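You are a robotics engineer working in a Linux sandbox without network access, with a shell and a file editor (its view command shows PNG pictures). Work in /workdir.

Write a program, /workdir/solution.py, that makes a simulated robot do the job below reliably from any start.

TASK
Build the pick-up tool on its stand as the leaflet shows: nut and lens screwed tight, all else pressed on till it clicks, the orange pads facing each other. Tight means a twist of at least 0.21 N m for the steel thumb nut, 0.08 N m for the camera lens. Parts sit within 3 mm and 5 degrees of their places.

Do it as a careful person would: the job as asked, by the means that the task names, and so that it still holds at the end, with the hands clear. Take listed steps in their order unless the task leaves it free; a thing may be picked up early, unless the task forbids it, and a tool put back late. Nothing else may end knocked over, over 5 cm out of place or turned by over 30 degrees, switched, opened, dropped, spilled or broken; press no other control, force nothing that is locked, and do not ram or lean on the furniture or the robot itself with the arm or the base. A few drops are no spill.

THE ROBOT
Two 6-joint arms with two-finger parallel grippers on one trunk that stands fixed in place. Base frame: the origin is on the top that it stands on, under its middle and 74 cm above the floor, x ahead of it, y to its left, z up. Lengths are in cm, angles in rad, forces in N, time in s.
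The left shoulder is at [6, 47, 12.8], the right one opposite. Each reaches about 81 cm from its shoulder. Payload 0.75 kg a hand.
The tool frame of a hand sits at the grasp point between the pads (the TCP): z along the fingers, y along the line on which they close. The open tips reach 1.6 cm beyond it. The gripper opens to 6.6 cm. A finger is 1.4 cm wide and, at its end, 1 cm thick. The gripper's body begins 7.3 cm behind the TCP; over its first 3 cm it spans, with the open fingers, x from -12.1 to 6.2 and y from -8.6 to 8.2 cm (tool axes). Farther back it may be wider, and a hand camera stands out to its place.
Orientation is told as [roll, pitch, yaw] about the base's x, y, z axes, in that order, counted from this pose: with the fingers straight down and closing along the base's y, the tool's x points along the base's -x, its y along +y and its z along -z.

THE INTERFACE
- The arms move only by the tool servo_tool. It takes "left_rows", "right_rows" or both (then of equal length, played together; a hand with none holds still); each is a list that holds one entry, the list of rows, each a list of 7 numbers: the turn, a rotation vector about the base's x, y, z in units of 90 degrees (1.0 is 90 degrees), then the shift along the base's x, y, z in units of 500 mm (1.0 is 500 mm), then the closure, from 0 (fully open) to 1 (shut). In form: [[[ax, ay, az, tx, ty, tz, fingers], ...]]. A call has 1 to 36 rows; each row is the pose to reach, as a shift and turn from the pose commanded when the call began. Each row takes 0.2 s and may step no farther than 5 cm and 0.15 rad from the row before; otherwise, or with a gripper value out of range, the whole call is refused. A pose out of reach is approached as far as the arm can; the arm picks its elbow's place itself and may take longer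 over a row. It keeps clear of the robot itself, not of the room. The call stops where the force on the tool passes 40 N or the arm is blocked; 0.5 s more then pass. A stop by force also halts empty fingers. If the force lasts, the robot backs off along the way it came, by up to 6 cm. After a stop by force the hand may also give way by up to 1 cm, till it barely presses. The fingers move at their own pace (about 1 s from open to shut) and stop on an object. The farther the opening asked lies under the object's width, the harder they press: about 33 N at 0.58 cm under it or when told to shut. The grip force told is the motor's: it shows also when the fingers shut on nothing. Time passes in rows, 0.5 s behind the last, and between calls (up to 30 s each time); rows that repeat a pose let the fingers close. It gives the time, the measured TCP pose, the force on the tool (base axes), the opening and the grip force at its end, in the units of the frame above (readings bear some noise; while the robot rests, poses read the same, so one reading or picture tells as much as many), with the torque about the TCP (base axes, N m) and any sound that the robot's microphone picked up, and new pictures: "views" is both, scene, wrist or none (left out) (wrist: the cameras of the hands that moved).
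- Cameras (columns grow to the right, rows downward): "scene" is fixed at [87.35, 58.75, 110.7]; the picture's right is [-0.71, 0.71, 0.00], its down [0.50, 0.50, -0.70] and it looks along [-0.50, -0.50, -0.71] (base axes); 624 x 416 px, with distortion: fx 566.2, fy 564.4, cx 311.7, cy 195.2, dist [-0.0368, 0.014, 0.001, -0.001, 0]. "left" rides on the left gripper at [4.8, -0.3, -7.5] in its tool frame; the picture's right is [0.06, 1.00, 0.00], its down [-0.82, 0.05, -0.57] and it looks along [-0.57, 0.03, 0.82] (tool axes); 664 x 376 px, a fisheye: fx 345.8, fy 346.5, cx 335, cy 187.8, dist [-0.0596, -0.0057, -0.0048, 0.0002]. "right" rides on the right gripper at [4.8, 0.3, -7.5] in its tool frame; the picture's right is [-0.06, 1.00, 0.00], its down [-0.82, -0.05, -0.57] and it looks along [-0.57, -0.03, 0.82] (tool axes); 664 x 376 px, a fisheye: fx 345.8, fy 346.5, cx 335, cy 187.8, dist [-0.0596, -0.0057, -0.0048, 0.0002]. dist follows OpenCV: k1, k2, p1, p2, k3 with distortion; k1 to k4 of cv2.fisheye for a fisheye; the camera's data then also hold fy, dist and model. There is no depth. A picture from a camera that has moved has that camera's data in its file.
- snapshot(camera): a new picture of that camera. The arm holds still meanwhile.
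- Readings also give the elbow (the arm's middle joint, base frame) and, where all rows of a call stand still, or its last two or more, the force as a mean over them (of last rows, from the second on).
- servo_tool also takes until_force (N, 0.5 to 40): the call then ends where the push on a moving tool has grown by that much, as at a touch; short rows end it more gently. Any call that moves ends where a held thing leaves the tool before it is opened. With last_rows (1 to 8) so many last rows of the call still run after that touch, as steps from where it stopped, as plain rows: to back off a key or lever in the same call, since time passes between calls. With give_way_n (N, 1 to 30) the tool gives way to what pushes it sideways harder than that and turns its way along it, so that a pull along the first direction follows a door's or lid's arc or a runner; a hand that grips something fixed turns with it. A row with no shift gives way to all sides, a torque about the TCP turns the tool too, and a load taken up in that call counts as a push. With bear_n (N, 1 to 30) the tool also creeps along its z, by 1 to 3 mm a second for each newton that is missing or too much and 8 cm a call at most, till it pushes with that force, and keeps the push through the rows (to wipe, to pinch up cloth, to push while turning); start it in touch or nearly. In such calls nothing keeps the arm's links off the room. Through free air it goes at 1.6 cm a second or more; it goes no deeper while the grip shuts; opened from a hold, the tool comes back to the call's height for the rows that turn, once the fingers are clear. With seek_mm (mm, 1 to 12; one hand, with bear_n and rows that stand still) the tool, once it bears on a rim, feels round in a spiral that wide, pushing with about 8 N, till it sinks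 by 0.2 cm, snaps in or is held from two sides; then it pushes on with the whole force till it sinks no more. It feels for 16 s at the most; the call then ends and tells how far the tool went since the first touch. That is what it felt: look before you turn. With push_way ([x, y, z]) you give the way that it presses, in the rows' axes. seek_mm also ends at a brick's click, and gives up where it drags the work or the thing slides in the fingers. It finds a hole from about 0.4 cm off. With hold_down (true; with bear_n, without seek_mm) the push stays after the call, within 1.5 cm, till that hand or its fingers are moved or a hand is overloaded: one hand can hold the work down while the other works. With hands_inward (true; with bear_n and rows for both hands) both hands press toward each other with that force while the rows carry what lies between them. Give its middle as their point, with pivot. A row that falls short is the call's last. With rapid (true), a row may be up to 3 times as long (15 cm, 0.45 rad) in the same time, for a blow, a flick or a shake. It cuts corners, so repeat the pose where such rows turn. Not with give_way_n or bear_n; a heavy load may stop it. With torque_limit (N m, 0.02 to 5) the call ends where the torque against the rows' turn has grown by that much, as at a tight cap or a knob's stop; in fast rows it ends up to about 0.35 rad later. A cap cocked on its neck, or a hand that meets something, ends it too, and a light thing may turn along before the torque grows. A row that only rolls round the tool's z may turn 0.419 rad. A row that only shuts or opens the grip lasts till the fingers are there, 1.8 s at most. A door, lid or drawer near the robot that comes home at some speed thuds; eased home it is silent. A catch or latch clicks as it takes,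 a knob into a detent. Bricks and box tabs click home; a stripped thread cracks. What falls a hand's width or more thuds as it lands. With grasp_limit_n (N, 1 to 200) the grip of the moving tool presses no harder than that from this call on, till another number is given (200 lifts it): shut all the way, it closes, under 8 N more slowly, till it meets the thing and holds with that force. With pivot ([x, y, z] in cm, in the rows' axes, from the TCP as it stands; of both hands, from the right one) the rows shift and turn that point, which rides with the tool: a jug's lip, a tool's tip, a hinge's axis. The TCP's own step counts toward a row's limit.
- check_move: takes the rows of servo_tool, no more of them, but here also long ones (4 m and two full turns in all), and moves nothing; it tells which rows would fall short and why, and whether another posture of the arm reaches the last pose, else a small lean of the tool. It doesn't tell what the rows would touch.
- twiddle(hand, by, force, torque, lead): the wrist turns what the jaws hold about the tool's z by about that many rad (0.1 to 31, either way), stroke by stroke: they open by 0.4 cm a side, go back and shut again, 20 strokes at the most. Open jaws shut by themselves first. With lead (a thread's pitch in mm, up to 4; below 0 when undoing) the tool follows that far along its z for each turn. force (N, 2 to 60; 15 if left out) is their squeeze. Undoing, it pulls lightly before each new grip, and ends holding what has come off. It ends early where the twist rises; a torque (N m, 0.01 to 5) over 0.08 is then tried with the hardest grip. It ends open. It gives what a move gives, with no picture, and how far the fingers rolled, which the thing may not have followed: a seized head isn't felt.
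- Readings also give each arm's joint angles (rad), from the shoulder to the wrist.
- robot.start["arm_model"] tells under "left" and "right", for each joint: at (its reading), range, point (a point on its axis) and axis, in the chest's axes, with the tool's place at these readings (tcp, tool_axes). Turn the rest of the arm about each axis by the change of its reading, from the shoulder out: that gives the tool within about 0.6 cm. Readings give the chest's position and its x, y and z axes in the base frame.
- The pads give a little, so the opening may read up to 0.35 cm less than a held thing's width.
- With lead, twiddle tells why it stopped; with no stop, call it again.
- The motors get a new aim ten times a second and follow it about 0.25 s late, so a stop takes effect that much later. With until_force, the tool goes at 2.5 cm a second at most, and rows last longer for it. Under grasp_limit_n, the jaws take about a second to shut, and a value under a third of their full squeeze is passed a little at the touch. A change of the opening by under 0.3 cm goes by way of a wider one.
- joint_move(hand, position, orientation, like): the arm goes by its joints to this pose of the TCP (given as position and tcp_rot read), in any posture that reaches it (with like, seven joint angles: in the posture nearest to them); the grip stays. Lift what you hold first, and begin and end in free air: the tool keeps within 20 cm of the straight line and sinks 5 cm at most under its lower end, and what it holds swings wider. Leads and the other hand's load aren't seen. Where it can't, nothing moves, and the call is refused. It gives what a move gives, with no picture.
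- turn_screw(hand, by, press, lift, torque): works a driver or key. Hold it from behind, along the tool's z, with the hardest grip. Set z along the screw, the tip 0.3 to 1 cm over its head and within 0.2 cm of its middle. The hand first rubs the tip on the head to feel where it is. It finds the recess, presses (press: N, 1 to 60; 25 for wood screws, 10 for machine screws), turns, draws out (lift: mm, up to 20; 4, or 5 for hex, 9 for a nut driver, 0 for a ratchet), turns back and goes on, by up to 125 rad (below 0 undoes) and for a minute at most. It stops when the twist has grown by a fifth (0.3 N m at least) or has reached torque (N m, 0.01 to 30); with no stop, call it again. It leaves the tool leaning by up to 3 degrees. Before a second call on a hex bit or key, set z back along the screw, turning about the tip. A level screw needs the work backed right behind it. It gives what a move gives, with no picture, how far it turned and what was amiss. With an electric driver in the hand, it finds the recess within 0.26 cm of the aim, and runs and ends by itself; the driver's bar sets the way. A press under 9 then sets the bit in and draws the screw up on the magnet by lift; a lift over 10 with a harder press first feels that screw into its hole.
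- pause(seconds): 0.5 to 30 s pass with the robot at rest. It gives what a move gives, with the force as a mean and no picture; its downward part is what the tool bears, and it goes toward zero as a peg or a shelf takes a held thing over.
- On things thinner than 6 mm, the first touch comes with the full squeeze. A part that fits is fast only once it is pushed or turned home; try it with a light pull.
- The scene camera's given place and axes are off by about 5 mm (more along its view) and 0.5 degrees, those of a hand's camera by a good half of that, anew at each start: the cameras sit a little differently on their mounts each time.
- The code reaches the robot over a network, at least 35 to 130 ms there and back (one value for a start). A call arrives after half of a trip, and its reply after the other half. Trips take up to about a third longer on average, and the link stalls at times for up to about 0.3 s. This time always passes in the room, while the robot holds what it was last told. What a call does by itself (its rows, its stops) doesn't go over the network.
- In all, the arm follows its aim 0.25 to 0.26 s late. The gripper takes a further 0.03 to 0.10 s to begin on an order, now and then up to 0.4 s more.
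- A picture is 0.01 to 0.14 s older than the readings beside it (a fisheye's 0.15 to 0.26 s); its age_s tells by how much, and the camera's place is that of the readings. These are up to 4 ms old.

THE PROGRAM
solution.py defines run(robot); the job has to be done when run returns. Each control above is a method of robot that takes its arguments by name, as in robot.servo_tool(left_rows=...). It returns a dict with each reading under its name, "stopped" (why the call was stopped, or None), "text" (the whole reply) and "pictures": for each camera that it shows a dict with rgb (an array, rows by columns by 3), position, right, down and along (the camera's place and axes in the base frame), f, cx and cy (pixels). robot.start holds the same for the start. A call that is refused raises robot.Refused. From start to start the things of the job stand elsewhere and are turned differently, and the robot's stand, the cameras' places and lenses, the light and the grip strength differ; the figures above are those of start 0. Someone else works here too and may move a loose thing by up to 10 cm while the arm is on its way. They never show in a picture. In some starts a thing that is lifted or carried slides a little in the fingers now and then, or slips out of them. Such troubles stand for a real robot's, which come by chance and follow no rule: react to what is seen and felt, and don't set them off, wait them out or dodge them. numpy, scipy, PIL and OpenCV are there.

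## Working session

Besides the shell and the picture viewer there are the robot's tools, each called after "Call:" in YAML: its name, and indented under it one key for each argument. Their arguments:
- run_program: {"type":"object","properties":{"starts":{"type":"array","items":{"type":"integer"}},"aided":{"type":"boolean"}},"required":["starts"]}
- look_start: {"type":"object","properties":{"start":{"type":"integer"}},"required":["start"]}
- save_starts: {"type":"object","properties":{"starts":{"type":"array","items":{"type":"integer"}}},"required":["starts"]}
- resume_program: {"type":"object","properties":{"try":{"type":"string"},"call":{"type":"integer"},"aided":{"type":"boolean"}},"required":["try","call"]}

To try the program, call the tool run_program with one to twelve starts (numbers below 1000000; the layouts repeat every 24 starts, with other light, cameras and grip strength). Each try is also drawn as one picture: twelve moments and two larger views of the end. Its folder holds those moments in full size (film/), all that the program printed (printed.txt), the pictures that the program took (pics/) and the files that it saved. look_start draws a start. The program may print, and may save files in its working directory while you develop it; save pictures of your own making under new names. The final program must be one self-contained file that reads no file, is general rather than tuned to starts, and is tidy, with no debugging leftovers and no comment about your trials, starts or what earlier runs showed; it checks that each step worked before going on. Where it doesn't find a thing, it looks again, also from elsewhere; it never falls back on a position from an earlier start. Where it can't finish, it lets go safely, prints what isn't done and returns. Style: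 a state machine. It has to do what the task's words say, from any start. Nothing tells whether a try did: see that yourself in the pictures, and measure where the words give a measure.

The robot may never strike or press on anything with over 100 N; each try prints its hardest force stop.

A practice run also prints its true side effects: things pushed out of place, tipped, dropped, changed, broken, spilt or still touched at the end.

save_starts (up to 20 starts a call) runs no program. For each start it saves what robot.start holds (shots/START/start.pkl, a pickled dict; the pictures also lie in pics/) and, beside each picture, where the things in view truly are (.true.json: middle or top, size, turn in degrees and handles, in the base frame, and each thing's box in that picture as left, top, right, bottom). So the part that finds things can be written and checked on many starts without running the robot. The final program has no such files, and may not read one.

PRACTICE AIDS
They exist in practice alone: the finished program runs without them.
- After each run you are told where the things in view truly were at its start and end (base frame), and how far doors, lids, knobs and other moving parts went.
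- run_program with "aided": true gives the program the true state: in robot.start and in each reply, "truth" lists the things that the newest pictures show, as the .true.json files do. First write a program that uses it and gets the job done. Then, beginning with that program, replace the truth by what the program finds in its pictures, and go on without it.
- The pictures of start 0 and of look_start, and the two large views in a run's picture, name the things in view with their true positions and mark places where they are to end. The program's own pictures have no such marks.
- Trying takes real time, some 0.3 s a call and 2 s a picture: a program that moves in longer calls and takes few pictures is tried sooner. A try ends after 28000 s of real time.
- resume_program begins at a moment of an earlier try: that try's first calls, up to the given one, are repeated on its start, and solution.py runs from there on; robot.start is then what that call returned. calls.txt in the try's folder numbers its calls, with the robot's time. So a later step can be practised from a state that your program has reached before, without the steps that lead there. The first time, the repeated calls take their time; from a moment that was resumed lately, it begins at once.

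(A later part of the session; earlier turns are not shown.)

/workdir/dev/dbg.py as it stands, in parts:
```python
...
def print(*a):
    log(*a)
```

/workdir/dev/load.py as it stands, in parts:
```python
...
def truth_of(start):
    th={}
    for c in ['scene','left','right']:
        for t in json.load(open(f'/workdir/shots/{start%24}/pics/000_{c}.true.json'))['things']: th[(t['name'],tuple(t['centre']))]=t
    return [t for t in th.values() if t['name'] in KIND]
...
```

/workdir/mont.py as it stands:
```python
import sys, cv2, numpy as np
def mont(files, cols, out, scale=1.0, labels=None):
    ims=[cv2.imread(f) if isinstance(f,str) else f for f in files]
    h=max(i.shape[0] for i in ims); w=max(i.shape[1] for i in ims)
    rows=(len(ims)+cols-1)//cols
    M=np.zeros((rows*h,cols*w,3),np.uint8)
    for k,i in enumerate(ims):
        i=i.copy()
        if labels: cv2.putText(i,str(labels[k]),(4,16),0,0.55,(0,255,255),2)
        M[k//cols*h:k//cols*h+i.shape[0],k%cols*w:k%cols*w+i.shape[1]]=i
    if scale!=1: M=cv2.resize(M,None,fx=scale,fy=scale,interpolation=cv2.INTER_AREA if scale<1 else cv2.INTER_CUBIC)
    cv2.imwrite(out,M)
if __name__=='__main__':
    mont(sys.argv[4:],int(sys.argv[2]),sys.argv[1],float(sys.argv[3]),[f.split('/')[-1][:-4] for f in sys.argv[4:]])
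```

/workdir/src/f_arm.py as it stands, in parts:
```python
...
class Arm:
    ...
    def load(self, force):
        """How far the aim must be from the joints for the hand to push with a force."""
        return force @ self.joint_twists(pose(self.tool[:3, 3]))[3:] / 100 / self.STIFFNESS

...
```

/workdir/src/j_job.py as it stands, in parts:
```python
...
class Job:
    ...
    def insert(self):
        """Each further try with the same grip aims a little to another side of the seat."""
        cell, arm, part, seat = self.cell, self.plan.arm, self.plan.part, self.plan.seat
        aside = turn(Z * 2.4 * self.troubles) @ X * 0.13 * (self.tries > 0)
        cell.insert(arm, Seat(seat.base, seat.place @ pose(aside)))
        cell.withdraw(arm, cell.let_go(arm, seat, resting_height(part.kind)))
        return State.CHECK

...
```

Call:
run_program:
  starts: [240,241,242,243,244,245,246,247,248,249,250,251]
  aided: false

```text
start 240: the program ran to its end; ended at 1511 s after 1102 calls; force stops 0; side effects: none; picture: runs/052_start240/film.png
truly, at the start (base frame, cm): adapter plate middle [30.9, -27.9, 1.2], turned 90.0 degrees; steel thumb nut middle [14.1, -26.6, 1.0], turned 6.0 degrees; red air coupling middle [-3.2, 17.2, 1.3], turned -99.0 degrees; blue air coupling middle [36.2, 1.8, 1.3], turned 97.0 degrees; black camera middle [9.1, -5.8, 2.5], turned -27.0 degrees; camera lens middle [21.7, -17.2, 1.8], turned 10.0 degrees; ring light middle [5.6, -30.5, 0.8], turned -20.0 degrees; white diffuser middle [12.5, 7.7, 0.6], turned -93.0 degrees; gripper body middle [5.9, 21.1, 2.0], turned 51.0 degrees; vacuum block middle [21.9, 16.2, 3.1], turned -149.0 degrees; gripper finger middle [36.6, -2.0, 2.2], turned -12.0 degrees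; gripper finger middle [13.4, -0.3, 2.2], turned 26.0 degrees; suction cup middle [33.1, 13.3, 1.0], turned -17.0 degrees; finger rest middle [20.8, 26.0, 0.7], turned 90.0 degrees
truly, at the end (base frame, cm): adapter plate middle [22.3, 1.0, 5.5], turned 90.0 degrees; steel thumb nut middle [22.3, 1.0, 7.6], turned 29.0 degrees; red air coupling middle [26.1, -1.6, 6.4], turned 52.0 degrees; blue air coupling middle [26.1, 1.8, 6.4], turned -85.0 degrees; black camera middle [22.3, -5.6, 7.6], turned -180.0 degrees; camera lens middle [22.3, -5.6, 11.3], turned 131.0 degrees; ring light middle [22.4, -5.6, 12.4], turned 146.0 degrees; white diffuser middle [22.4, -5.6, 13.0], turned 109.0 degrees; gripper body middle [24.1, 7.2, 7.1], turned 90.0 degrees; vacuum block middle [19.0, 7.2, 8.2], turned 90.0 degrees; gripper finger middle [24.1, 8.7, 11.3], turned -90.0 degrees; suction cup middle [19.1, 5.6, 11.5], turned 178.0 degrees; gripper finger middle [24.1, 5.8, 11.3], turned 90.0 degrees; suction cup middle [19.0, 8.8, 11.5], turned -164.0 degrees; finger rest middle [20.8, 26.0, 0.7], turned 90.0 degrees
Trouble: the red coupling is not where it was.
The tool is built.

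start 241: the program ran to its end; ended at 1329 s after 860 calls; force stops 0; side effects: none; picture: runs/052_start241/film.png
truly, at the start (base frame, cm): adapter plate middle [8.8, 24.7, 1.2], turned 53.0 degrees; steel thumb nut middle [38.9, 17.3, 1.0], turned 53.0 degrees; red air coupling middle [32.8, -28.6, 1.3], turned 5.0 degrees; blue air coupling middle [35.9, -23.1, 1.3], turned -66.0 degrees; black camera middle [23.3, 21.0, 2.5], turned -15.0 degrees; camera lens middle [23.6, -7.0, 1.8], turned -105.0 degrees; ring light middle [31.8, 16.2, 0.8], turned -81.0 degrees; white diffuser middle [19.4, -21.4, 0.6], turned -179.0 degrees; gripper body middle [2.2, -18.4, 2.0], turned 135.0 degrees; vacuum block middle [26.3, -52.9, 3.1], turned 68.0 degrees; gripper finger middle [23.6, -34.2, 2.2], turned 68.0 degrees; suction cup middle [27.1, -24.3, 1.0], turned -48.0 degrees; gripper finger middle [9.6, -20.8, 2.2], turned 43.0 degrees; suction cup middle [31.0, -16.8, 1.0], turned 68.0 degrees; finger rest middle [14.2, -31.0, 0.7], turned -90.0 degrees; leaflet middle [51.5, -9.2, 13.3], turned -94.0 degrees
truly, at the end (base frame, cm): adapter plate middle [12.8, -6.0, 5.5], turned -90.0 degrees; steel thumb nut middle [12.7, -6.0, 7.6], turned 18.0 degrees; red air coupling middle [8.9, -3.5, 6.4], turned 179.0 degrees; blue air coupling middle [9.0, -6.9, 6.4], turned 113.0 degrees; black camera middle [12.7, 0.5, 7.6], turned 90.0 degrees; camera lens middle [12.7, 0.5, 11.3], turned -131.0 degrees; ring light middle [12.7, 0.5, 12.4], turned -77.0 degrees; white diffuser middle [12.7, 0.5, 13.0], turned -89.0 degrees; gripper body middle [11.0, -12.3, 7.1], turned -90.0 degrees; vacuum block middle [16.1, -12.2, 8.2], turned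 90.0 degrees; gripper finger middle [11.0, -13.7, 11.3], turned 90.0 degrees; suction cup middle [16.1, -10.6, 11.5], turned 29.0 degrees; gripper finger middle [11.0, -10.8, 11.3], turned -90.0 degrees; suction cup middle [16.1, -13.8, 11.5], turned 171.0 degrees; finger rest middle [14.2, -31.0, 0.7], turned -90.0 degrees; leaflet middle [51.5, -9.2, 13.3], turned -94.0 degrees
Trouble: the hand did not get down to the lens.
The tool is built.

start 242: the program ran to its end; ended at 1348 s after 931 calls; force stops 0; side effects: none; picture: runs/052_start242/film.png
truly, at the start (base frame, cm): adapter plate middle [4.1, 18.1, 1.2], turned -98.0 degrees; steel thumb nut middle [34.8, -1.5, 1.0], turned 118.0 degrees; red air coupling middle [36.9, -11.4, 1.3], turned 116.0 degrees; blue air coupling middle [27.9, 16.1, 1.3], turned 130.0 degrees; black camera middle [41.3, 19.1, 2.5], turned -55.0 degrees; camera lens middle [27.8, 5.3, 1.8], turned -47.0 degrees; ring light middle [16.6, 23.7, 0.8], turned -102.0 degrees; white diffuser middle [19.2, 13.9, 0.6], turned -22.0 degrees; gripper body middle [1.0, -15.8, 2.0], turned 166.0 degrees; vacuum block middle [24.9, -1.9, 3.1], turned 93.0 degrees; gripper finger middle [25.2, -39.0, 2.2], turned 92.0 degrees; suction cup middle [9.3, -34.0, 1.0], turned -90.0 degrees; gripper finger middle [12.2, -22.7, 2.2], turned -109.0 degrees; suction cup middle [36.0, -40.1, 1.0], turned 149.0 degrees; leaflet middle [50.8, -7.9, 13.3], turned -88.0 degrees; finger rest middle [14.2, -31.0, 0.7], turned -90.0 degrees
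truly, at the end (base frame, cm): adapter plate middle [12.8, -6.1, 5.5], turned -90.0 degrees; steel thumb nut middle [12.7, -6.0, 7.6], turned -56.0 degrees; red air coupling middle [9.0, -3.5, 6.4], turned -65.0 degrees; blue air coupling middle [9.0, -6.9, 6.4], turned -67.0 degrees; black camera middle [12.7, 0.5, 7.6], turned -180.0 degrees; camera lens middle [12.7, 0.5, 11.3], turned -106.0 degrees; ring light middle [12.7, 0.5, 12.4], turned -153.0 degrees; white diffuser middle [12.7, 0.5, 13.0], turned -68.0 degrees; gripper body middle [11.0, -12.3, 7.1], turned -90.0 degrees; vacuum block middle [16.1, -12.2, 8.2], turned 90.0 degrees; gripper finger middle [11.0, -13.7, 11.3], turned 90.0 degrees; suction cup middle [16.1, -13.8, 11.5], turned 31.0 degrees; gripper finger middle [11.0, -10.8, 11.3], turned -91.0 degrees; suction cup middle [16.1, -10.6, 11.5], turned -136.0 degrees; finger rest middle [14.2, -31.0, 0.7], turned -90.0 degrees; leaflet middle [50.8, -7.9, 13.3], turned -88.0 degrees
The tool is built.

start 243: the program ran to its end; ended at 1303 s after 937 calls; force stops 0; side effects: none; picture: runs/052_start243/film.png
truly, at the start (base frame, cm): adapter plate middle [6.2, 23.6, 1.2], turned 68.0 degrees; steel thumb nut middle [20.3, -0.4, 1.0], turned -3.0 degrees; red air coupling middle [34.3, 5.3, 1.3], turned -73.0 degrees; blue air coupling middle [19.4, 9.7, 1.3], turned -164.0 degrees; black camera middle [43.3, 18.3, 2.5], turned 78.0 degrees; camera lens middle [26.9, -3.4, 1.8], turned -145.0 degrees; ring light middle [23.7, 21.7, 0.8], turned -25.0 degrees; white diffuser middle [24.0, 35.8, 0.6], turned -18.0 degrees; gripper body middle [19.7, -41.9, 2.0], turned -137.0 degrees; vacuum block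 middle [25.0, 4.4, 3.1], turned 162.0 degrees; gripper finger middle [13.6, -36.5, 0.6], turned 17.0 degrees; suction cup middle [23.0, -17.5, 1.0], turned 101.0 degrees; gripper finger middle [32.8, -5.7, 2.2], turned -134.0 degrees; suction cup middle [9.6, -22.6, 1.0], turned 159.0 degrees; finger rest middle [14.7, -28.7, 0.7], turned -86.0 degrees
truly, at the end (base frame, cm): adapter plate middle [12.8, -6.1, 5.5], turned -90.0 degrees; steel thumb nut middle [12.7, -6.0, 7.6], turned -26.0 degrees; red air coupling middle [8.9, -3.5, 6.4], turned 4.0 degrees; blue air coupling middle [9.0, -6.9, 6.4], turned -162.0 degrees; black camera middle [12.7, 0.5, 7.6], turned -90.0 degrees; camera lens middle [12.7, 0.5, 11.3], turned -144.0 degrees; ring light middle [12.7, 0.5, 12.4], turned -12.0 degrees; white diffuser middle [12.8, 0.6, 13.0], turned -31.0 degrees; gripper body middle [11.0, -12.3, 7.1], turned -90.0 degrees; vacuum block middle [16.1, -12.3, 8.2], turned 90.0 degrees; gripper finger middle [11.0, -13.7, 11.3], turned 90.0 degrees; suction cup middle [16.1, -10.7, 11.5], turned -17.0 degrees; gripper finger middle [11.0, -10.8, 11.3], turned -90.0 degrees; suction cup middle [16.1, -13.9, 11.5], turned -82.0 degrees; finger rest middle [14.7, -28.7, 0.7], turned -86.0 degrees; leaflet middle [50.3, -7.6, 13.3], turned -93.0 degrees
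The tool is built.

start 244: the program ran to its end; ended at 3555 s after 2693 calls; force stops 1, the hardest at 50 N; side effects: none; picture: runs/052_start244/film.png
truly, at the start (base frame, cm): adapter plate middle [6.1, 30.1, 1.2], turned -84.0 degrees; steel thumb nut middle [9.1, 9.0, 1.0], turned 170.0 degrees; red air coupling middle [33.6, 6.4, 1.3], turned -66.0 degrees; blue air coupling middle [4.8, 10.0, 1.3], turned 150.0 degrees; black camera middle [20.1, 30.1, 2.5], turned -83.0 degrees; camera lens middle [24.3, -3.7, 1.8], turned -122.0 degrees; ring light middle [27.6, 19.8, 0.8], turned 68.0 degrees; white diffuser middle [34.6, -14.6, 0.6], turned 7.0 degrees; gripper body middle [26.4, -17.2, 2.0], turned 67.0 degrees; vacuum block middle [22.8, 6.1, 3.1], turned 129.0 degrees; suction cup middle [26.2, -33.1, 1.0], turned 150.0 degrees; gripper finger middle [20.4, -41.6, 2.2], turned 149.0 degrees; suction cup middle [8.0, -21.1, 1.0], turned 150.0 degrees; leaflet middle [51.5, -11.3, 13.3], turned -87.0 degrees; finger rest middle [14.2, -31.0, 0.7], turned -90.0 degrees
truly, at the end (base frame, cm): adapter plate middle [12.8, -6.1, 5.5], turned -90.0 degrees; steel thumb nut middle [12.7, -6.0, 7.6], turned 135.0 degrees; red air coupling middle [9.0, -3.5, 6.4], turned 26.0 degrees; blue air coupling middle [9.0, -6.9, 6.4], turned 106.0 degrees; black camera middle [12.7, 0.5, 7.6], turned 0.0 degrees; camera lens middle [12.7, 0.5, 11.3], turned -115.0 degrees; ring light middle [27.6, 19.8, 0.8], turned 68.0 degrees; white diffuser middle [34.6, -14.6, 0.6], turned 7.0 degrees; gripper body middle [11.0, -12.3, 7.1], turned 90.0 degrees; vacuum block middle [16.1, -12.3, 8.2], turned 90.0 degrees; gripper finger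 middle [19.6, -41.2, 0.6], turned 149.0 degrees; suction cup middle [16.1, -10.7, 11.5], turned -149.0 degrees; gripper finger middle [23.4, -43.5, 1.2], turned -31.0 degrees; suction cup middle [16.1, -13.9, 11.5], turned 106.0 degrees; finger rest middle [14.2, -31.0, 0.7], turned -90.0 degrees; leaflet middle [55.4, -12.2, 13.3], turned -90.0 degrees
Trouble: the finger does not sit in its place.
Trouble: the finger is not where it was.
Trouble: the finger is not where it was.
Trouble: the grip on the finger failed.
Trouble: the finger does not go in.
Trouble: the finger does not go in.
Trouble: the finger does not go in.
Trouble: the finger has shifted too far in the hand.
Trouble: the finger is not where it was.
Trouble: the hand did not get down to the finger.
Trouble: the hand did not get down to the finger.
Trouble: the finger is not where it was.
Trouble: the finger is not where it was.
Trouble: the finger is not where it was.
Not mounted: finger, finger, ring light, diffuser

start 245: the program ran to its end; ended at 1429 s after 1005 calls; force stops 0; side effects: none; picture: runs/052_start245/film.png
truly, at the start (base frame, cm): adapter plate middle [6.9, 15.6, 1.2], turned 2.0 degrees; steel thumb nut middle [9.5, -19.3, 1.0], turned -167.0 degrees; red air coupling middle [19.9, 26.8, 1.3], turned -140.0 degrees; blue air coupling middle [21.8, -42.9, 1.3], turned 158.0 degrees; black camera middle [15.3, 33.9, 2.5], turned -39.0 degrees; camera lens middle [38.4, 16.8, 1.8], turned 96.0 degrees; ring light middle [22.2, 13.1, 0.8], turned -166.0 degrees; white diffuser middle [29.2, 3.2, 0.6], turned 68.0 degrees; gripper body middle [20.7, -23.7, 2.0], turned 116.0 degrees; vacuum block middle [32.1, -27.9, 3.1], turned -115.0 degrees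; gripper finger middle [3.9, -12.8, 2.2], turned 15.0 degrees; suction cup middle [24.9, -9.3, 1.0], turned 155.0 degrees; gripper finger middle [19.2, 5.8, 2.2], turned 31.0 degrees; suction cup middle [24.9, -15.1, 1.0], turned -114.0 degrees; leaflet middle [49.4, -14.3, 13.3], turned -93.0 degrees; finger rest middle [14.2, -31.0, 0.7], turned -90.0 degrees
truly, at the end (base frame, cm): adapter plate middle [12.8, -5.9, 5.5], turned -90.0 degrees; steel thumb nut middle [12.7, -6.0, 7.6], turned -70.0 degrees; red air coupling middle [9.0, -3.3, 6.4], turned -140.0 degrees; blue air coupling middle [9.0, -6.7, 6.5], turned 98.0 degrees; black camera middle [12.8, 0.7, 7.6], turned 0.0 degrees; camera lens middle [12.8, 0.7, 11.3], turned -165.0 degrees; ring light middle [12.8, 0.7, 12.3], turned -15.0 degrees; white diffuser middle [12.8, 0.7, 13.0], turned 7.0 degrees; gripper body middle [10.9, -12.1, 7.1], turned -90.0 degrees; vacuum block middle [16.0, -12.1, 8.2], turned -90.0 degrees; gripper finger middle [10.9, -10.7, 11.3], turned -90.0 degrees; suction cup middle [16.0, -10.5, 11.5], turned -132.0 degrees; gripper finger middle [10.9, -13.6, 11.3], turned 89.0 degrees; suction cup middle [16.0, -13.7, 11.5], turned 104.0 degrees; finger rest middle [14.2, -31.0, 0.7], turned -90.0 degrees; leaflet middle [49.4, -14.3, 13.3], turned -93.0 degrees
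Trouble: the hand did not get down to the nut.
Trouble: the hand did not get down to the nut.
The tool is built.

start 246: the program ran to its end; ended at 1160 s after 816 calls; force stops 0; side effects: none; picture: runs/052_start246/film.png
truly, at the start (base frame, cm): adapter plate middle [12.8, 29.0, 1.2], turned -33.0 degrees; steel thumb nut middle [34.7, -10.1, 1.0], turned 41.0 degrees; red air coupling middle [24.8, 2.3, 1.3], turned -75.0 degrees; blue air coupling middle [37.0, -23.4, 1.3], turned 81.0 degrees; black camera middle [12.6, 15.3, 2.5], turned -117.0 degrees; camera lens middle [25.1, 10.0, 1.8], turned 123.0 degrees; ring light middle [35.8, 11.2, 0.8], turned 115.0 degrees; white diffuser middle [40.4, 34.5, 0.6], turned -8.0 degrees; gripper body middle [3.3, -16.3, 2.0], turned -44.0 degrees; vacuum block middle [25.7, -6.5, 3.1], turned 96.0 degrees; gripper finger middle [16.2, -13.6, 2.2], turned 88.0 degrees; suction cup middle [10.2, -35.1, 1.0], turned 176.0 degrees; gripper finger middle [20.0, -42.7, 2.2], turned -91.0 degrees; suction cup middle [25.5, -29.4, 1.0], turned 163.0 degrees; leaflet middle [51.5, 4.6, 13.3], turned -90.0 degrees; finger rest middle [14.2, -26.0, 0.7], turned -90.0 degrees
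truly, at the end (base frame, cm): adapter plate middle [12.7, -0.9, 5.5], turned -91.0 degrees; steel thumb nut middle [12.7, -1.0, 7.6], turned 81.0 degrees; red air coupling middle [8.9, 1.7, 6.4], turned -105.0 degrees; blue air coupling middle [8.9, -1.7, 6.4], turned -83.0 degrees; black camera middle [12.7, 5.7, 7.6], turned -90.0 degrees; camera lens middle [12.7, 5.7, 11.3], turned 95.0 degrees; ring light middle [12.7, 5.7, 12.4], turned -93.0 degrees; white diffuser middle [12.7, 5.7, 13.1], turned 73.0 degrees; gripper body middle [10.8, -7.1, 7.1], turned 90.0 degrees; vacuum block middle [15.9, -7.1, 8.2], turned 89.0 degrees; gripper finger middle [10.8, -8.6, 11.3], turned 90.0 degrees; suction cup middle [15.9, -8.7, 11.5], turned -60.0 degrees; gripper finger middle [10.8, -5.7, 11.3], turned -91.0 degrees; suction cup middle [15.9, -5.5, 11.5], turned 105.0 degrees; finger rest middle [14.2, -26.0, 0.7], turned -90.0 degrees; leaflet middle [51.5, 4.6, 13.3], turned -90.0 degrees
The tool is built.

start 247: the program ran to its end; ended at 1387 s after 968 calls; force stops 0; side effects: none; picture: runs/052_start247/film.png
truly, at the start (base frame, cm): adapter plate middle [5.8, 18.6, 1.2], turned -74.0 degrees; steel thumb nut middle [29.0, -3.4, 1.0], turned 24.0 degrees; red air coupling middle [34.5, -11.6, 1.3], turned 107.0 degrees; blue air coupling middle [7.9, -35.0, 1.3], turned 56.0 degrees; black camera middle [17.8, 22.7, 2.5], turned 120.0 degrees; camera lens middle [29.5, 29.4, 1.8], turned -58.0 degrees; ring light middle [32.1, 20.8, 0.8], turned 113.0 degrees; white diffuser middle [22.5, 8.9, 0.6], turned -116.0 degrees; gripper body middle [36.7, -35.0, 2.0], turned -120.0 degrees; vacuum block middle [27.5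, -13.2, 3.1], turned 117.0 degrees; gripper finger middle [24.5, -5.2, 2.2], turned -140.0 degrees; suction cup middle [0.1, -11.7, 1.0], turned -93.0 degrees; gripper finger middle [38.3, -27.6, 2.2], turned -127.0 degrees; suction cup middle [28.7, -24.1, 1.0], turned -44.0 degrees; leaflet middle [51.9, -11.3, 13.3], turned -90.0 degrees; finger rest middle [14.2, -31.0, 0.7], turned -90.0 degrees
truly, at the end (base frame, cm): adapter plate middle [12.8, -6.1, 5.5], turned -90.0 degrees; steel thumb nut middle [12.7, -6.0, 7.6], turned -30.0 degrees; red air coupling middle [8.9, -3.5, 6.4], turned -27.0 degrees; blue air coupling middle [9.0, -6.9, 6.4], turned -34.0 degrees; black camera middle [12.7, 0.5, 7.6], turned -180.0 degrees; camera lens middle [12.7, 0.5, 11.3], turned -104.0 degrees; ring light middle [12.7, 0.5, 12.4], turned -173.0 degrees; white diffuser middle [12.7, 0.5, 13.0], turned 170.0 degrees; gripper body middle [11.0, -12.3, 7.1], turned 91.0 degrees; vacuum block middle [16.1, -12.2, 8.2], turned 90.0 degrees; gripper finger middle [11.0, -10.8, 11.3], turned -90.0 degrees; suction cup middle [16.1, -13.8, 11.5], turned 135.0 degrees; gripper finger middle [11.0, -13.7, 11.3], turned 90.0 degrees; suction cup middle [16.1, -10.6, 11.5], turned 3.0 degrees; finger rest middle [14.2, -31.0, 0.7], turned -90.0 degrees; leaflet middle [51.9, -11.3, 13.3], turned -90.0 degrees
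Trouble: the plate slipped out of the left hand.
The tool is built.

start 248: the program ran to its end; ended at 1499 s after 1024 calls; force stops 0; side effects: none; picture: runs/052_start248/film.png
truly, at the start (base frame, cm): adapter plate middle [5.3, 22.7, 1.2], turned -89.0 degrees; steel thumb nut middle [22.4, 26.2, 1.0], turned -25.0 degrees; red air coupling middle [36.9, -20.9, 1.3], turned 45.0 degrees; blue air coupling middle [18.2, -19.6, 1.3], turned -91.0 degrees; black camera middle [24.8, 4.9, 2.5], turned 176.0 degrees; camera lens middle [25.0, -5.8, 1.8], turned -71.0 degrees; ring light middle [20.6, 15.4, 0.8], turned -97.0 degrees; white diffuser middle [33.0, 27.2, 0.6], turned 137.0 degrees; gripper body middle [-1.2, -18.8, 2.0], turned 155.0 degrees; vacuum block middle [35.9, -1.3, 3.1], turned -48.0 degrees; gripper finger middle [32.6, -32.3, 2.2], turned -179.0 degrees; suction cup middle [30.6, -3.9, 1.0], turned -81.0 degrees; gripper finger middle [28.7, -24.1, 0.7], turned 92.0 degrees; suction cup middle [33.0, -12.0, 1.0], turned -48.0 degrees; finger rest middle [22.4, -28.6, 0.7], turned -108.0 degrees; leaflet middle [52.5, 1.0, 13.3], turned -88.0 degrees
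truly, at the end (base frame, cm): adapter plate middle [12.8, -6.0, 5.5], turned -89.0 degrees; steel thumb nut middle [12.7, -6.0, 7.6], turned 106.0 degrees; red air coupling middle [8.9, -3.4, 6.4], turned -104.0 degrees; blue air coupling middle [9.0, -6.8, 6.4], turned -47.0 degrees; black camera middle [12.7, 0.6, 7.6], turned 1.0 degrees; camera lens middle [12.7, 0.6, 11.3], turned -87.0 degrees; ring light middle [12.7, 0.6, 12.4], turned 66.0 degrees; white diffuser middle [12.7, 0.6, 13.0], turned -164.0 degrees; gripper body middle [11.0, -12.2, 7.1], turned -90.0 degrees; vacuum block middle [16.1, -12.1, 8.2], turned -89.0 degrees; gripper finger middle [11.0, -10.7, 11.3], turned -90.0 degrees; suction cup middle [16.1, -10.5, 11.5], turned 172.0 degrees; gripper finger middle [11.0, -13.6, 11.3], turned 90.0 degrees; suction cup middle [16.1, -13.7, 11.5], turned -4.0 degrees; finger rest middle [22.4, -28.6, 0.7], turned -108.0 degrees
Trouble: the finger does not go in.
Trouble: the finger does not go in.
Trouble: the finger does not go in.
Trouble: the finger does not go in.
Trouble: the finger does not go in.
The tool is built.

start 249: the program ran to its end; ended at 1366 s after 1113 calls; force stops 0; side effects: none; picture: runs/052_start249/film.png
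truly, at the start (base frame, cm): adapter plate middle [4.8, 24.6, 1.2], turned -94.0 degrees; steel thumb nut middle [30.1, 0.1, 1.0], turned -54.0 degrees; red air coupling middle [11.3, -22.2, 1.3], turned -84.0 degrees; blue air coupling middle [34.1, -5.2, 1.3], turned 2.0 degrees; black camera middle [22.1, 32.2, 2.5], turned -96.0 degrees; camera lens middle [18.0, 23.8, 1.8], turned 103.0 degrees; ring light middle [33.6, 18.6, 0.8], turned 42.0 degrees; white diffuser middle [22.0, 4.8, 0.6], turned 103.0 degrees; gripper body middle [30.4, -13.5, 2.0], turned 149.0 degrees; vacuum block middle [31.1, -27.5, 3.1], turned -63.0 degrees; gripper finger middle [7.6, -22.3, 2.2], turned -41.0 degrees; suction cup middle [23.1, -9.6, 1.0], turned -59.0 degrees; gripper finger middle [18.6, -22.4, 2.2], turned -86.0 degrees; suction cup middle [7.6, -36.2, 1.0], turned -94.0 degrees; leaflet middle [50.8, -6.5, 13.3], turned -85.0 degrees; finger rest middle [14.2, -31.0, 0.7], turned -90.0 degrees
truly, at the end (base frame, cm): adapter plate middle [12.8, -6.0, 5.5], turned -90.0 degrees; steel thumb nut middle [12.7, -6.0, 7.6], turned 97.0 degrees; red air coupling middle [9.0, -3.4, 6.4], turned -41.0 degrees; blue air coupling middle [9.0, -6.8, 6.4], turned -164.0 degrees; black camera middle [12.8, 0.6, 7.6], turned 0.0 degrees; camera lens middle [12.8, 0.6, 11.3], turned 101.0 degrees; ring light middle [12.8, 0.6, 12.3], turned -169.0 degrees; white diffuser middle [12.8, 0.6, 13.0], turned 75.0 degrees; gripper body middle [10.9, -12.2, 7.1], turned -90.0 degrees; vacuum block middle [16.0, -12.2, 8.2], turned -90.0 degrees; gripper finger middle [11.0, -10.8, 11.3], turned -90.0 degrees; suction cup middle [16.0, -13.8, 11.5], turned 121.0 degrees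; gripper finger middle [10.9, -13.7, 11.3], turned 90.0 degrees; suction cup middle [16.1, -10.6, 11.5], turned 174.0 degrees; finger rest middle [14.2, -31.0, 0.7], turned -90.0 degrees; leaflet middle [50.8, -6.5, 13.3], turned -85.0 degrees
Trouble: the nut is not where it was.
The tool is built.

start 250: the program ran to its end; ended at 1243 s after 938 calls; force stops 0; side effects: none; picture: runs/052_start250/film.png
truly, at the start (base frame, cm): adapter plate middle [5.8, 24.0, 1.2], turned -70.0 degrees; steel thumb nut middle [28.4, 21.1, 1.0], turned -168.0 degrees; red air coupling middle [35.6, 22.8, 1.3], turned 96.0 degrees; blue air coupling middle [20.6, 5.6, 1.3], turned -129.0 degrees; black camera middle [21.3, 25.8, 2.5], turned -128.0 degrees; camera lens middle [30.1, -11.1, 1.8], turned -76.0 degrees; ring light middle [22.8, -1.5, 0.8], turned -118.0 degrees; white diffuser middle [30.3, 11.7, 0.6], turned 128.0 degrees; gripper body middle [32.0, -4.2, 2.0], turned 16.0 degrees; vacuum block middle [23.3, -22.4, 3.1], turned -123.0 degrees; gripper finger middle [35.8, 0.3, 2.2], turned -77.0 degrees; suction cup middle [32.2, -17.4, 1.0], turned -174.0 degrees; gripper finger middle [16.6, -9.2, 2.2], turned 92.0 degrees; suction cup middle [-0.6, -29.0, 1.0], turned 176.0 degrees; leaflet middle [50.4, -2.6, 13.3], turned -90.0 degrees; finger rest middle [14.2, -21.0, 0.7], turned -90.0 degrees
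truly, at the end (base frame, cm): adapter plate middle [12.7, 4.0, 5.5], turned -90.0 degrees; steel thumb nut middle [12.7, 4.0, 7.6], turned 96.0 degrees; red air coupling middle [8.9, 6.6, 6.4], turned 172.0 degrees; blue air coupling middle [8.9, 3.2, 6.4], turned -129.0 degrees; black camera middle [12.7, 10.6, 7.6], turned 0.0 degrees; camera lens middle [12.7, 10.6, 11.3], turned -42.0 degrees; ring light middle [12.7, 10.6, 12.4], turned -132.0 degrees; white diffuser middle [12.8, 10.6, 13.1], turned 53.0 degrees; gripper body middle [10.9, -2.2, 7.1], turned -90.0 degrees; vacuum block middle [16.0, -2.2, 8.2], turned -90.0 degrees; gripper finger middle [10.9, -0.7, 11.3], turned -90.0 degrees; suction cup middle [16.0, -0.6, 11.5], turned 98.0 degrees; gripper finger middle [10.9, -3.6, 11.3], turned 90.0 degrees; suction cup middle [16.0, -3.8, 11.5], turned 14.0 degrees; finger rest middle [14.2, -21.0, 0.7], turned -90.0 degrees
Trouble: the red coupling is not where it was.
The tool is built.

start 251: the program ran to its end; ended at 1269 s after 844 calls; force stops 0; side effects: none; picture: runs/052_start251/film.png
truly, at the start (base frame, cm): adapter plate middle [17.0, -15.2, 1.2], turned -35.0 degrees; steel thumb nut middle [-0.2, -33.1, 1.0], turned 174.0 degrees; red air coupling middle [11.4, 22.0, 1.3], turned 172.0 degrees; blue air coupling middle [29.1, 16.4, 1.3], turned -55.0 degrees; black camera middle [35.0, -29.2, 2.5], turned -49.0 degrees; camera lens middle [12.1, 1.4, 1.8], turned -179.0 degrees; ring light middle [20.9, -30.6, 0.8], turned 0.0 degrees; white diffuser middle [1.5, -20.2, 0.6], turned 177.0 degrees; gripper body middle [28.5, 37.9, 2.0], turned 103.0 degrees; vacuum block middle [16.0, 13.5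, 3.1], turned 169.0 degrees; gripper finger middle [15.4, 26.7, 2.2], turned 36.0 degrees; suction cup middle [35.5, 26.6, 1.0], turned -85.0 degrees; gripper finger middle [6.7, 11.3, 2.2], turned -33.0 degrees; suction cup middle [34.0, 16.3, 1.0], turned 96.0 degrees; finger rest middle [20.8, 26.0, 0.7], turned 90.0 degrees
truly, at the end (base frame, cm): adapter plate middle [22.3, 1.0, 5.5], turned 90.0 degrees; steel thumb nut middle [22.3, 1.0, 7.6], turned 32.0 degrees; red air coupling middle [26.1, -1.5, 6.4], turned 8.0 degrees; blue air coupling middle [26.1, 1.9, 6.4], turned -159.0 degrees; black camera middle [22.3, -5.6, 7.6], turned -90.0 degrees; camera lens middle [22.3, -5.6, 11.3], turned -109.0 degrees; ring light middle [22.3, -5.5, 12.4], turned 151.0 degrees; white diffuser middle [22.3, -5.5, 13.0], turned 163.0 degrees; gripper body middle [24.1, 7.3, 7.1], turned -90.0 degrees; vacuum block middle [19.0, 7.2, 8.2], turned 90.0 degrees; gripper finger middle [24.1, 8.7, 11.3], turned -90.0 degrees; suction cup middle [19.0, 5.6, 11.5], turned 139.0 degrees; gripper finger middle [24.1, 5.8, 11.3], turned 89.0 degrees; suction cup middle [19.0, 8.8, 11.5], turned -85.0 degrees; finger rest middle [20.8, 26.0, 0.7], turned 90.0 degrees
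Trouble: the gripper body is not where it was.
Trouble: the finger does not go in.
The tool is built.
```

```bash
cd /workdir; ls runs/052_start244 runs/052_start244/pics | head -30; ls runs/052_start244/pics | wc -l; sed -n '1,3p;700,712p' runs/052_start244/calls.txt | cut -c1-250; python3 -c "
exec(open('/workdir/dev/load.py').read())
for t in truth_of(4):
    if 'finger' in t['name']: print(t)"; grep -h "== state.*finger" runs/0*_start{220,196,172,148}/log.txt | cut -c1-150
```

```text
runs/052_start244:
calls.txt
film
film.png
pics
printed.txt
solution.py

runs/052_start244/pics:
000_left.json
000_left.png
000_right.json
000_right.png
000_scene.json
000_scene.png
006_left.json
006_left.png
010_left.json
010_left.png
014_left.json
014_left.png
018_left.json
018_left.png
026_right.json
026_right.png
030_right.json
030_right.png
034_right.json
034_right.png
038_right.json
736
1 1.2 s check_move
2 4.8 s servo_tool
3 4.8 s check_move
700 982.0 s check_move
701 982.1 s check_move
702 983.2 s check_move
703 983.2 s check_move
704 983.4 s check_move
705 983.5 s check_move
706 983.5 s check_move
707 983.6 s check_move
708 983.8 s check_move
709 987.0 s servo_tool
710 987.7 s servo_tool
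711 991.9 s servo_tool
712 993.8 s servo_tool
{'name': 'gripper finger', 'centre': [4.2, -32.0, 2.2], 'size': [1.3, 1.4, 4.4], 'yaw': 63.0, 'tilt': 0, 'foot_top_z': [0.0, 4.4]}
{'name': 'gripper finger', 'centre': [20.4, -41.6, 2.2], 'size': [1.3, 1.4, 4.4], 'yaw': 149.0, 'tilt': 0, 'foot_top_z': [0.0, 4.4], 'box': [25, -44, 74, 8]}
{'name': 'finger rest', 'centre': [14.2, -31.0, 0.7], 'size': [9.0, 4.0, 1.4], 'yaw': -90.0, 'tilt': 0, 'foot_top_z': [0.0, 1.4], 'box': [65, -136, 173, -53]}
[682 978s] == state644 real 1676s finger [  4. -32.] r c14.2 w1.38 63/12>90/12 (18s)
[716 1027s] == state712 real 1743s finger [ 21. -42.] r c7.0 w1.38 -27/12>90/12 (2s)
[900 1354s] == state860 real 2267s finger [  4. -32.] r c14.2 w1.38 63/12>90/12 (21s)
[935 1406s] == state931 real 2338s finger [ 21. -42.] r c7.0 w1.38 -29/12>90/12 (2s)
[803 977s] == state662 real 1825s finger [  4. -32.] r c23.3 w1.38 63/12>89/12 (48s)
[895 1100s] == state887 real 2008s finger [ 21. -42.] r c11.0 w1.38 -27/12>89/12 (3s)grep: runs/0*_start172/log.txt: No such file or directory
```

View /workdir/runs/052_start244/film.png

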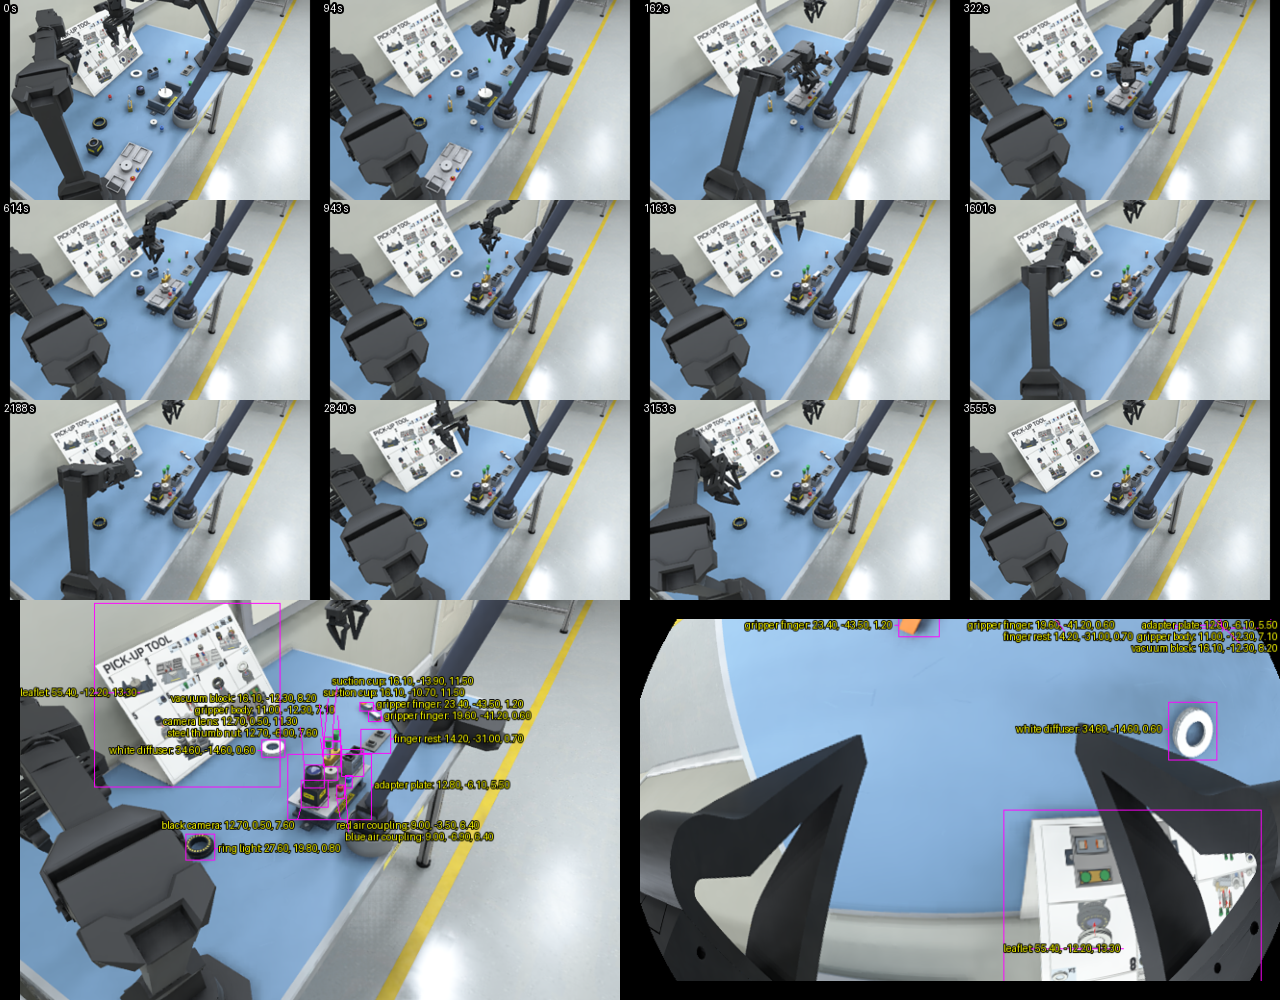

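```bash
cd /workdir; cat mont.py | head -20; cat runs/052_start244/pics/1*_right.json | head -c 600; echo; cat > dev/cp.py <<'EOF'
# cp.py RUN LO HI [step]: montage of a clean run's pictures
import sys,glob,json,cv2,numpy as np
sys.path.insert(0,'/workdir'); from mont import mont
run=sys.argv[1]; lo,hi=int(sys.argv[2]),int(sys.argv[3]); step=int(sys.argv[4]) if len(sys.argv)>4 else 1
fs=sorted(glob.glob(f'/workdir/runs/{run}/pics/*.png'),key=lambda f:int(f.split('/')[-1].split('_')[0]))
fs=[f for f in fs if lo<=int(f.split('/')[-1].split('_')[0])<=hi][::step]
names=[]
for f in fs:
    d=json.load(open(f[:-3]+'json')); names.append(f.split('/')[-1][:-4]+' '+str(np.round(d['position']).astype(int).tolist()))
print(names)
mont([np.ascontiguousarray(cv2.imread(f)[::-1,::-1]) for f in fs],4,'/workdir/v/m.png',.6,names)
EOF
python3 dev/cp.py 052_start244 709 860
```

```text
import sys, cv2, numpy as np
def mont(files, cols, out, scale=1.0, labels=None):
    ims=[cv2.imread(f) if isinstance(f,str) else f for f in files]
    h=max(i.shape[0] for i in ims); w=max(i.shape[1] for i in ims)
    rows=(len(ims)+cols-1)//cols
    M=np.zeros((rows*h,cols*w,3),np.uint8)
    for k,i in enumerate(ims):
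        i=i.copy()
        if labels: cv2.putText(i,str(labels[k]),(4,16),0,0.55,(0,255,255),2)
        M[k//cols*h:k//cols*h+i.shape[0],k%cols*w:k%cols*w+i.shape[1]]=i
    if scale!=1: M=cv2.resize(M,None,fx=scale,fy=scale,interpolation=cv2.INTER_AREA if scale<1 else cv2.INTER_CUBIC)
    cv2.imwrite(out,M)
if __name__=='__main__':
    mont(sys.argv[4:],int(sys.argv[2]),sys.argv[1],float(sys.argv[3]),[f.split('/')[-1][:-4] for f in sys.argv[4:]])
{"position": [45.37, -34.43, 19.51], "right": [-0.0943, -0.9943, -0.0493], "down": [-0.9355, 0.0715, 0.3459], "along": [-0.3404, 0.0788, -0.937], "f": 345.8, "cx": 335.0, "cy": 187.8, "fy": 346.5, "dist": [-0.0596, -0.0057, -0.0048, 0.0002], "model": "fisheye", "age_s": 0.251}{"position": [38.88, -42.4, 17.58], "right": [-0.8117, 0.5837, 0.0205], "down": [0.3772, 0.497, 0.7815], "along": [0.4461, 0.642, -0.6236], "f": 345.8, "cx": 335.0, "cy": 187.8, "fy": 346.5, "dist": [-0.0596, -0.0057, -0.0048, 0.0002], "model": "fisheye", "age_s": 0.228}{"position": [30.29, -33.11, 8.82], "right": [0.0585
['715_right [13, -15, 23]', '762_right [2, -35, 19]', '766_right [2, -35, 16]', '770_right [2, -35, 15]', '774_right [11, -17, 25]', '776_right [11, -18, 23]', '789_right [11, -17, 21]', '792_right [11, -17, 25]', '794_right [11, -17, 29]', '842_right [11, -21, 26]', '846_right [11, -28, 28]', '850_right [11, -9, 27]', '856_left [21, 9, 34]', '860_left [17, 25, 35]']
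```

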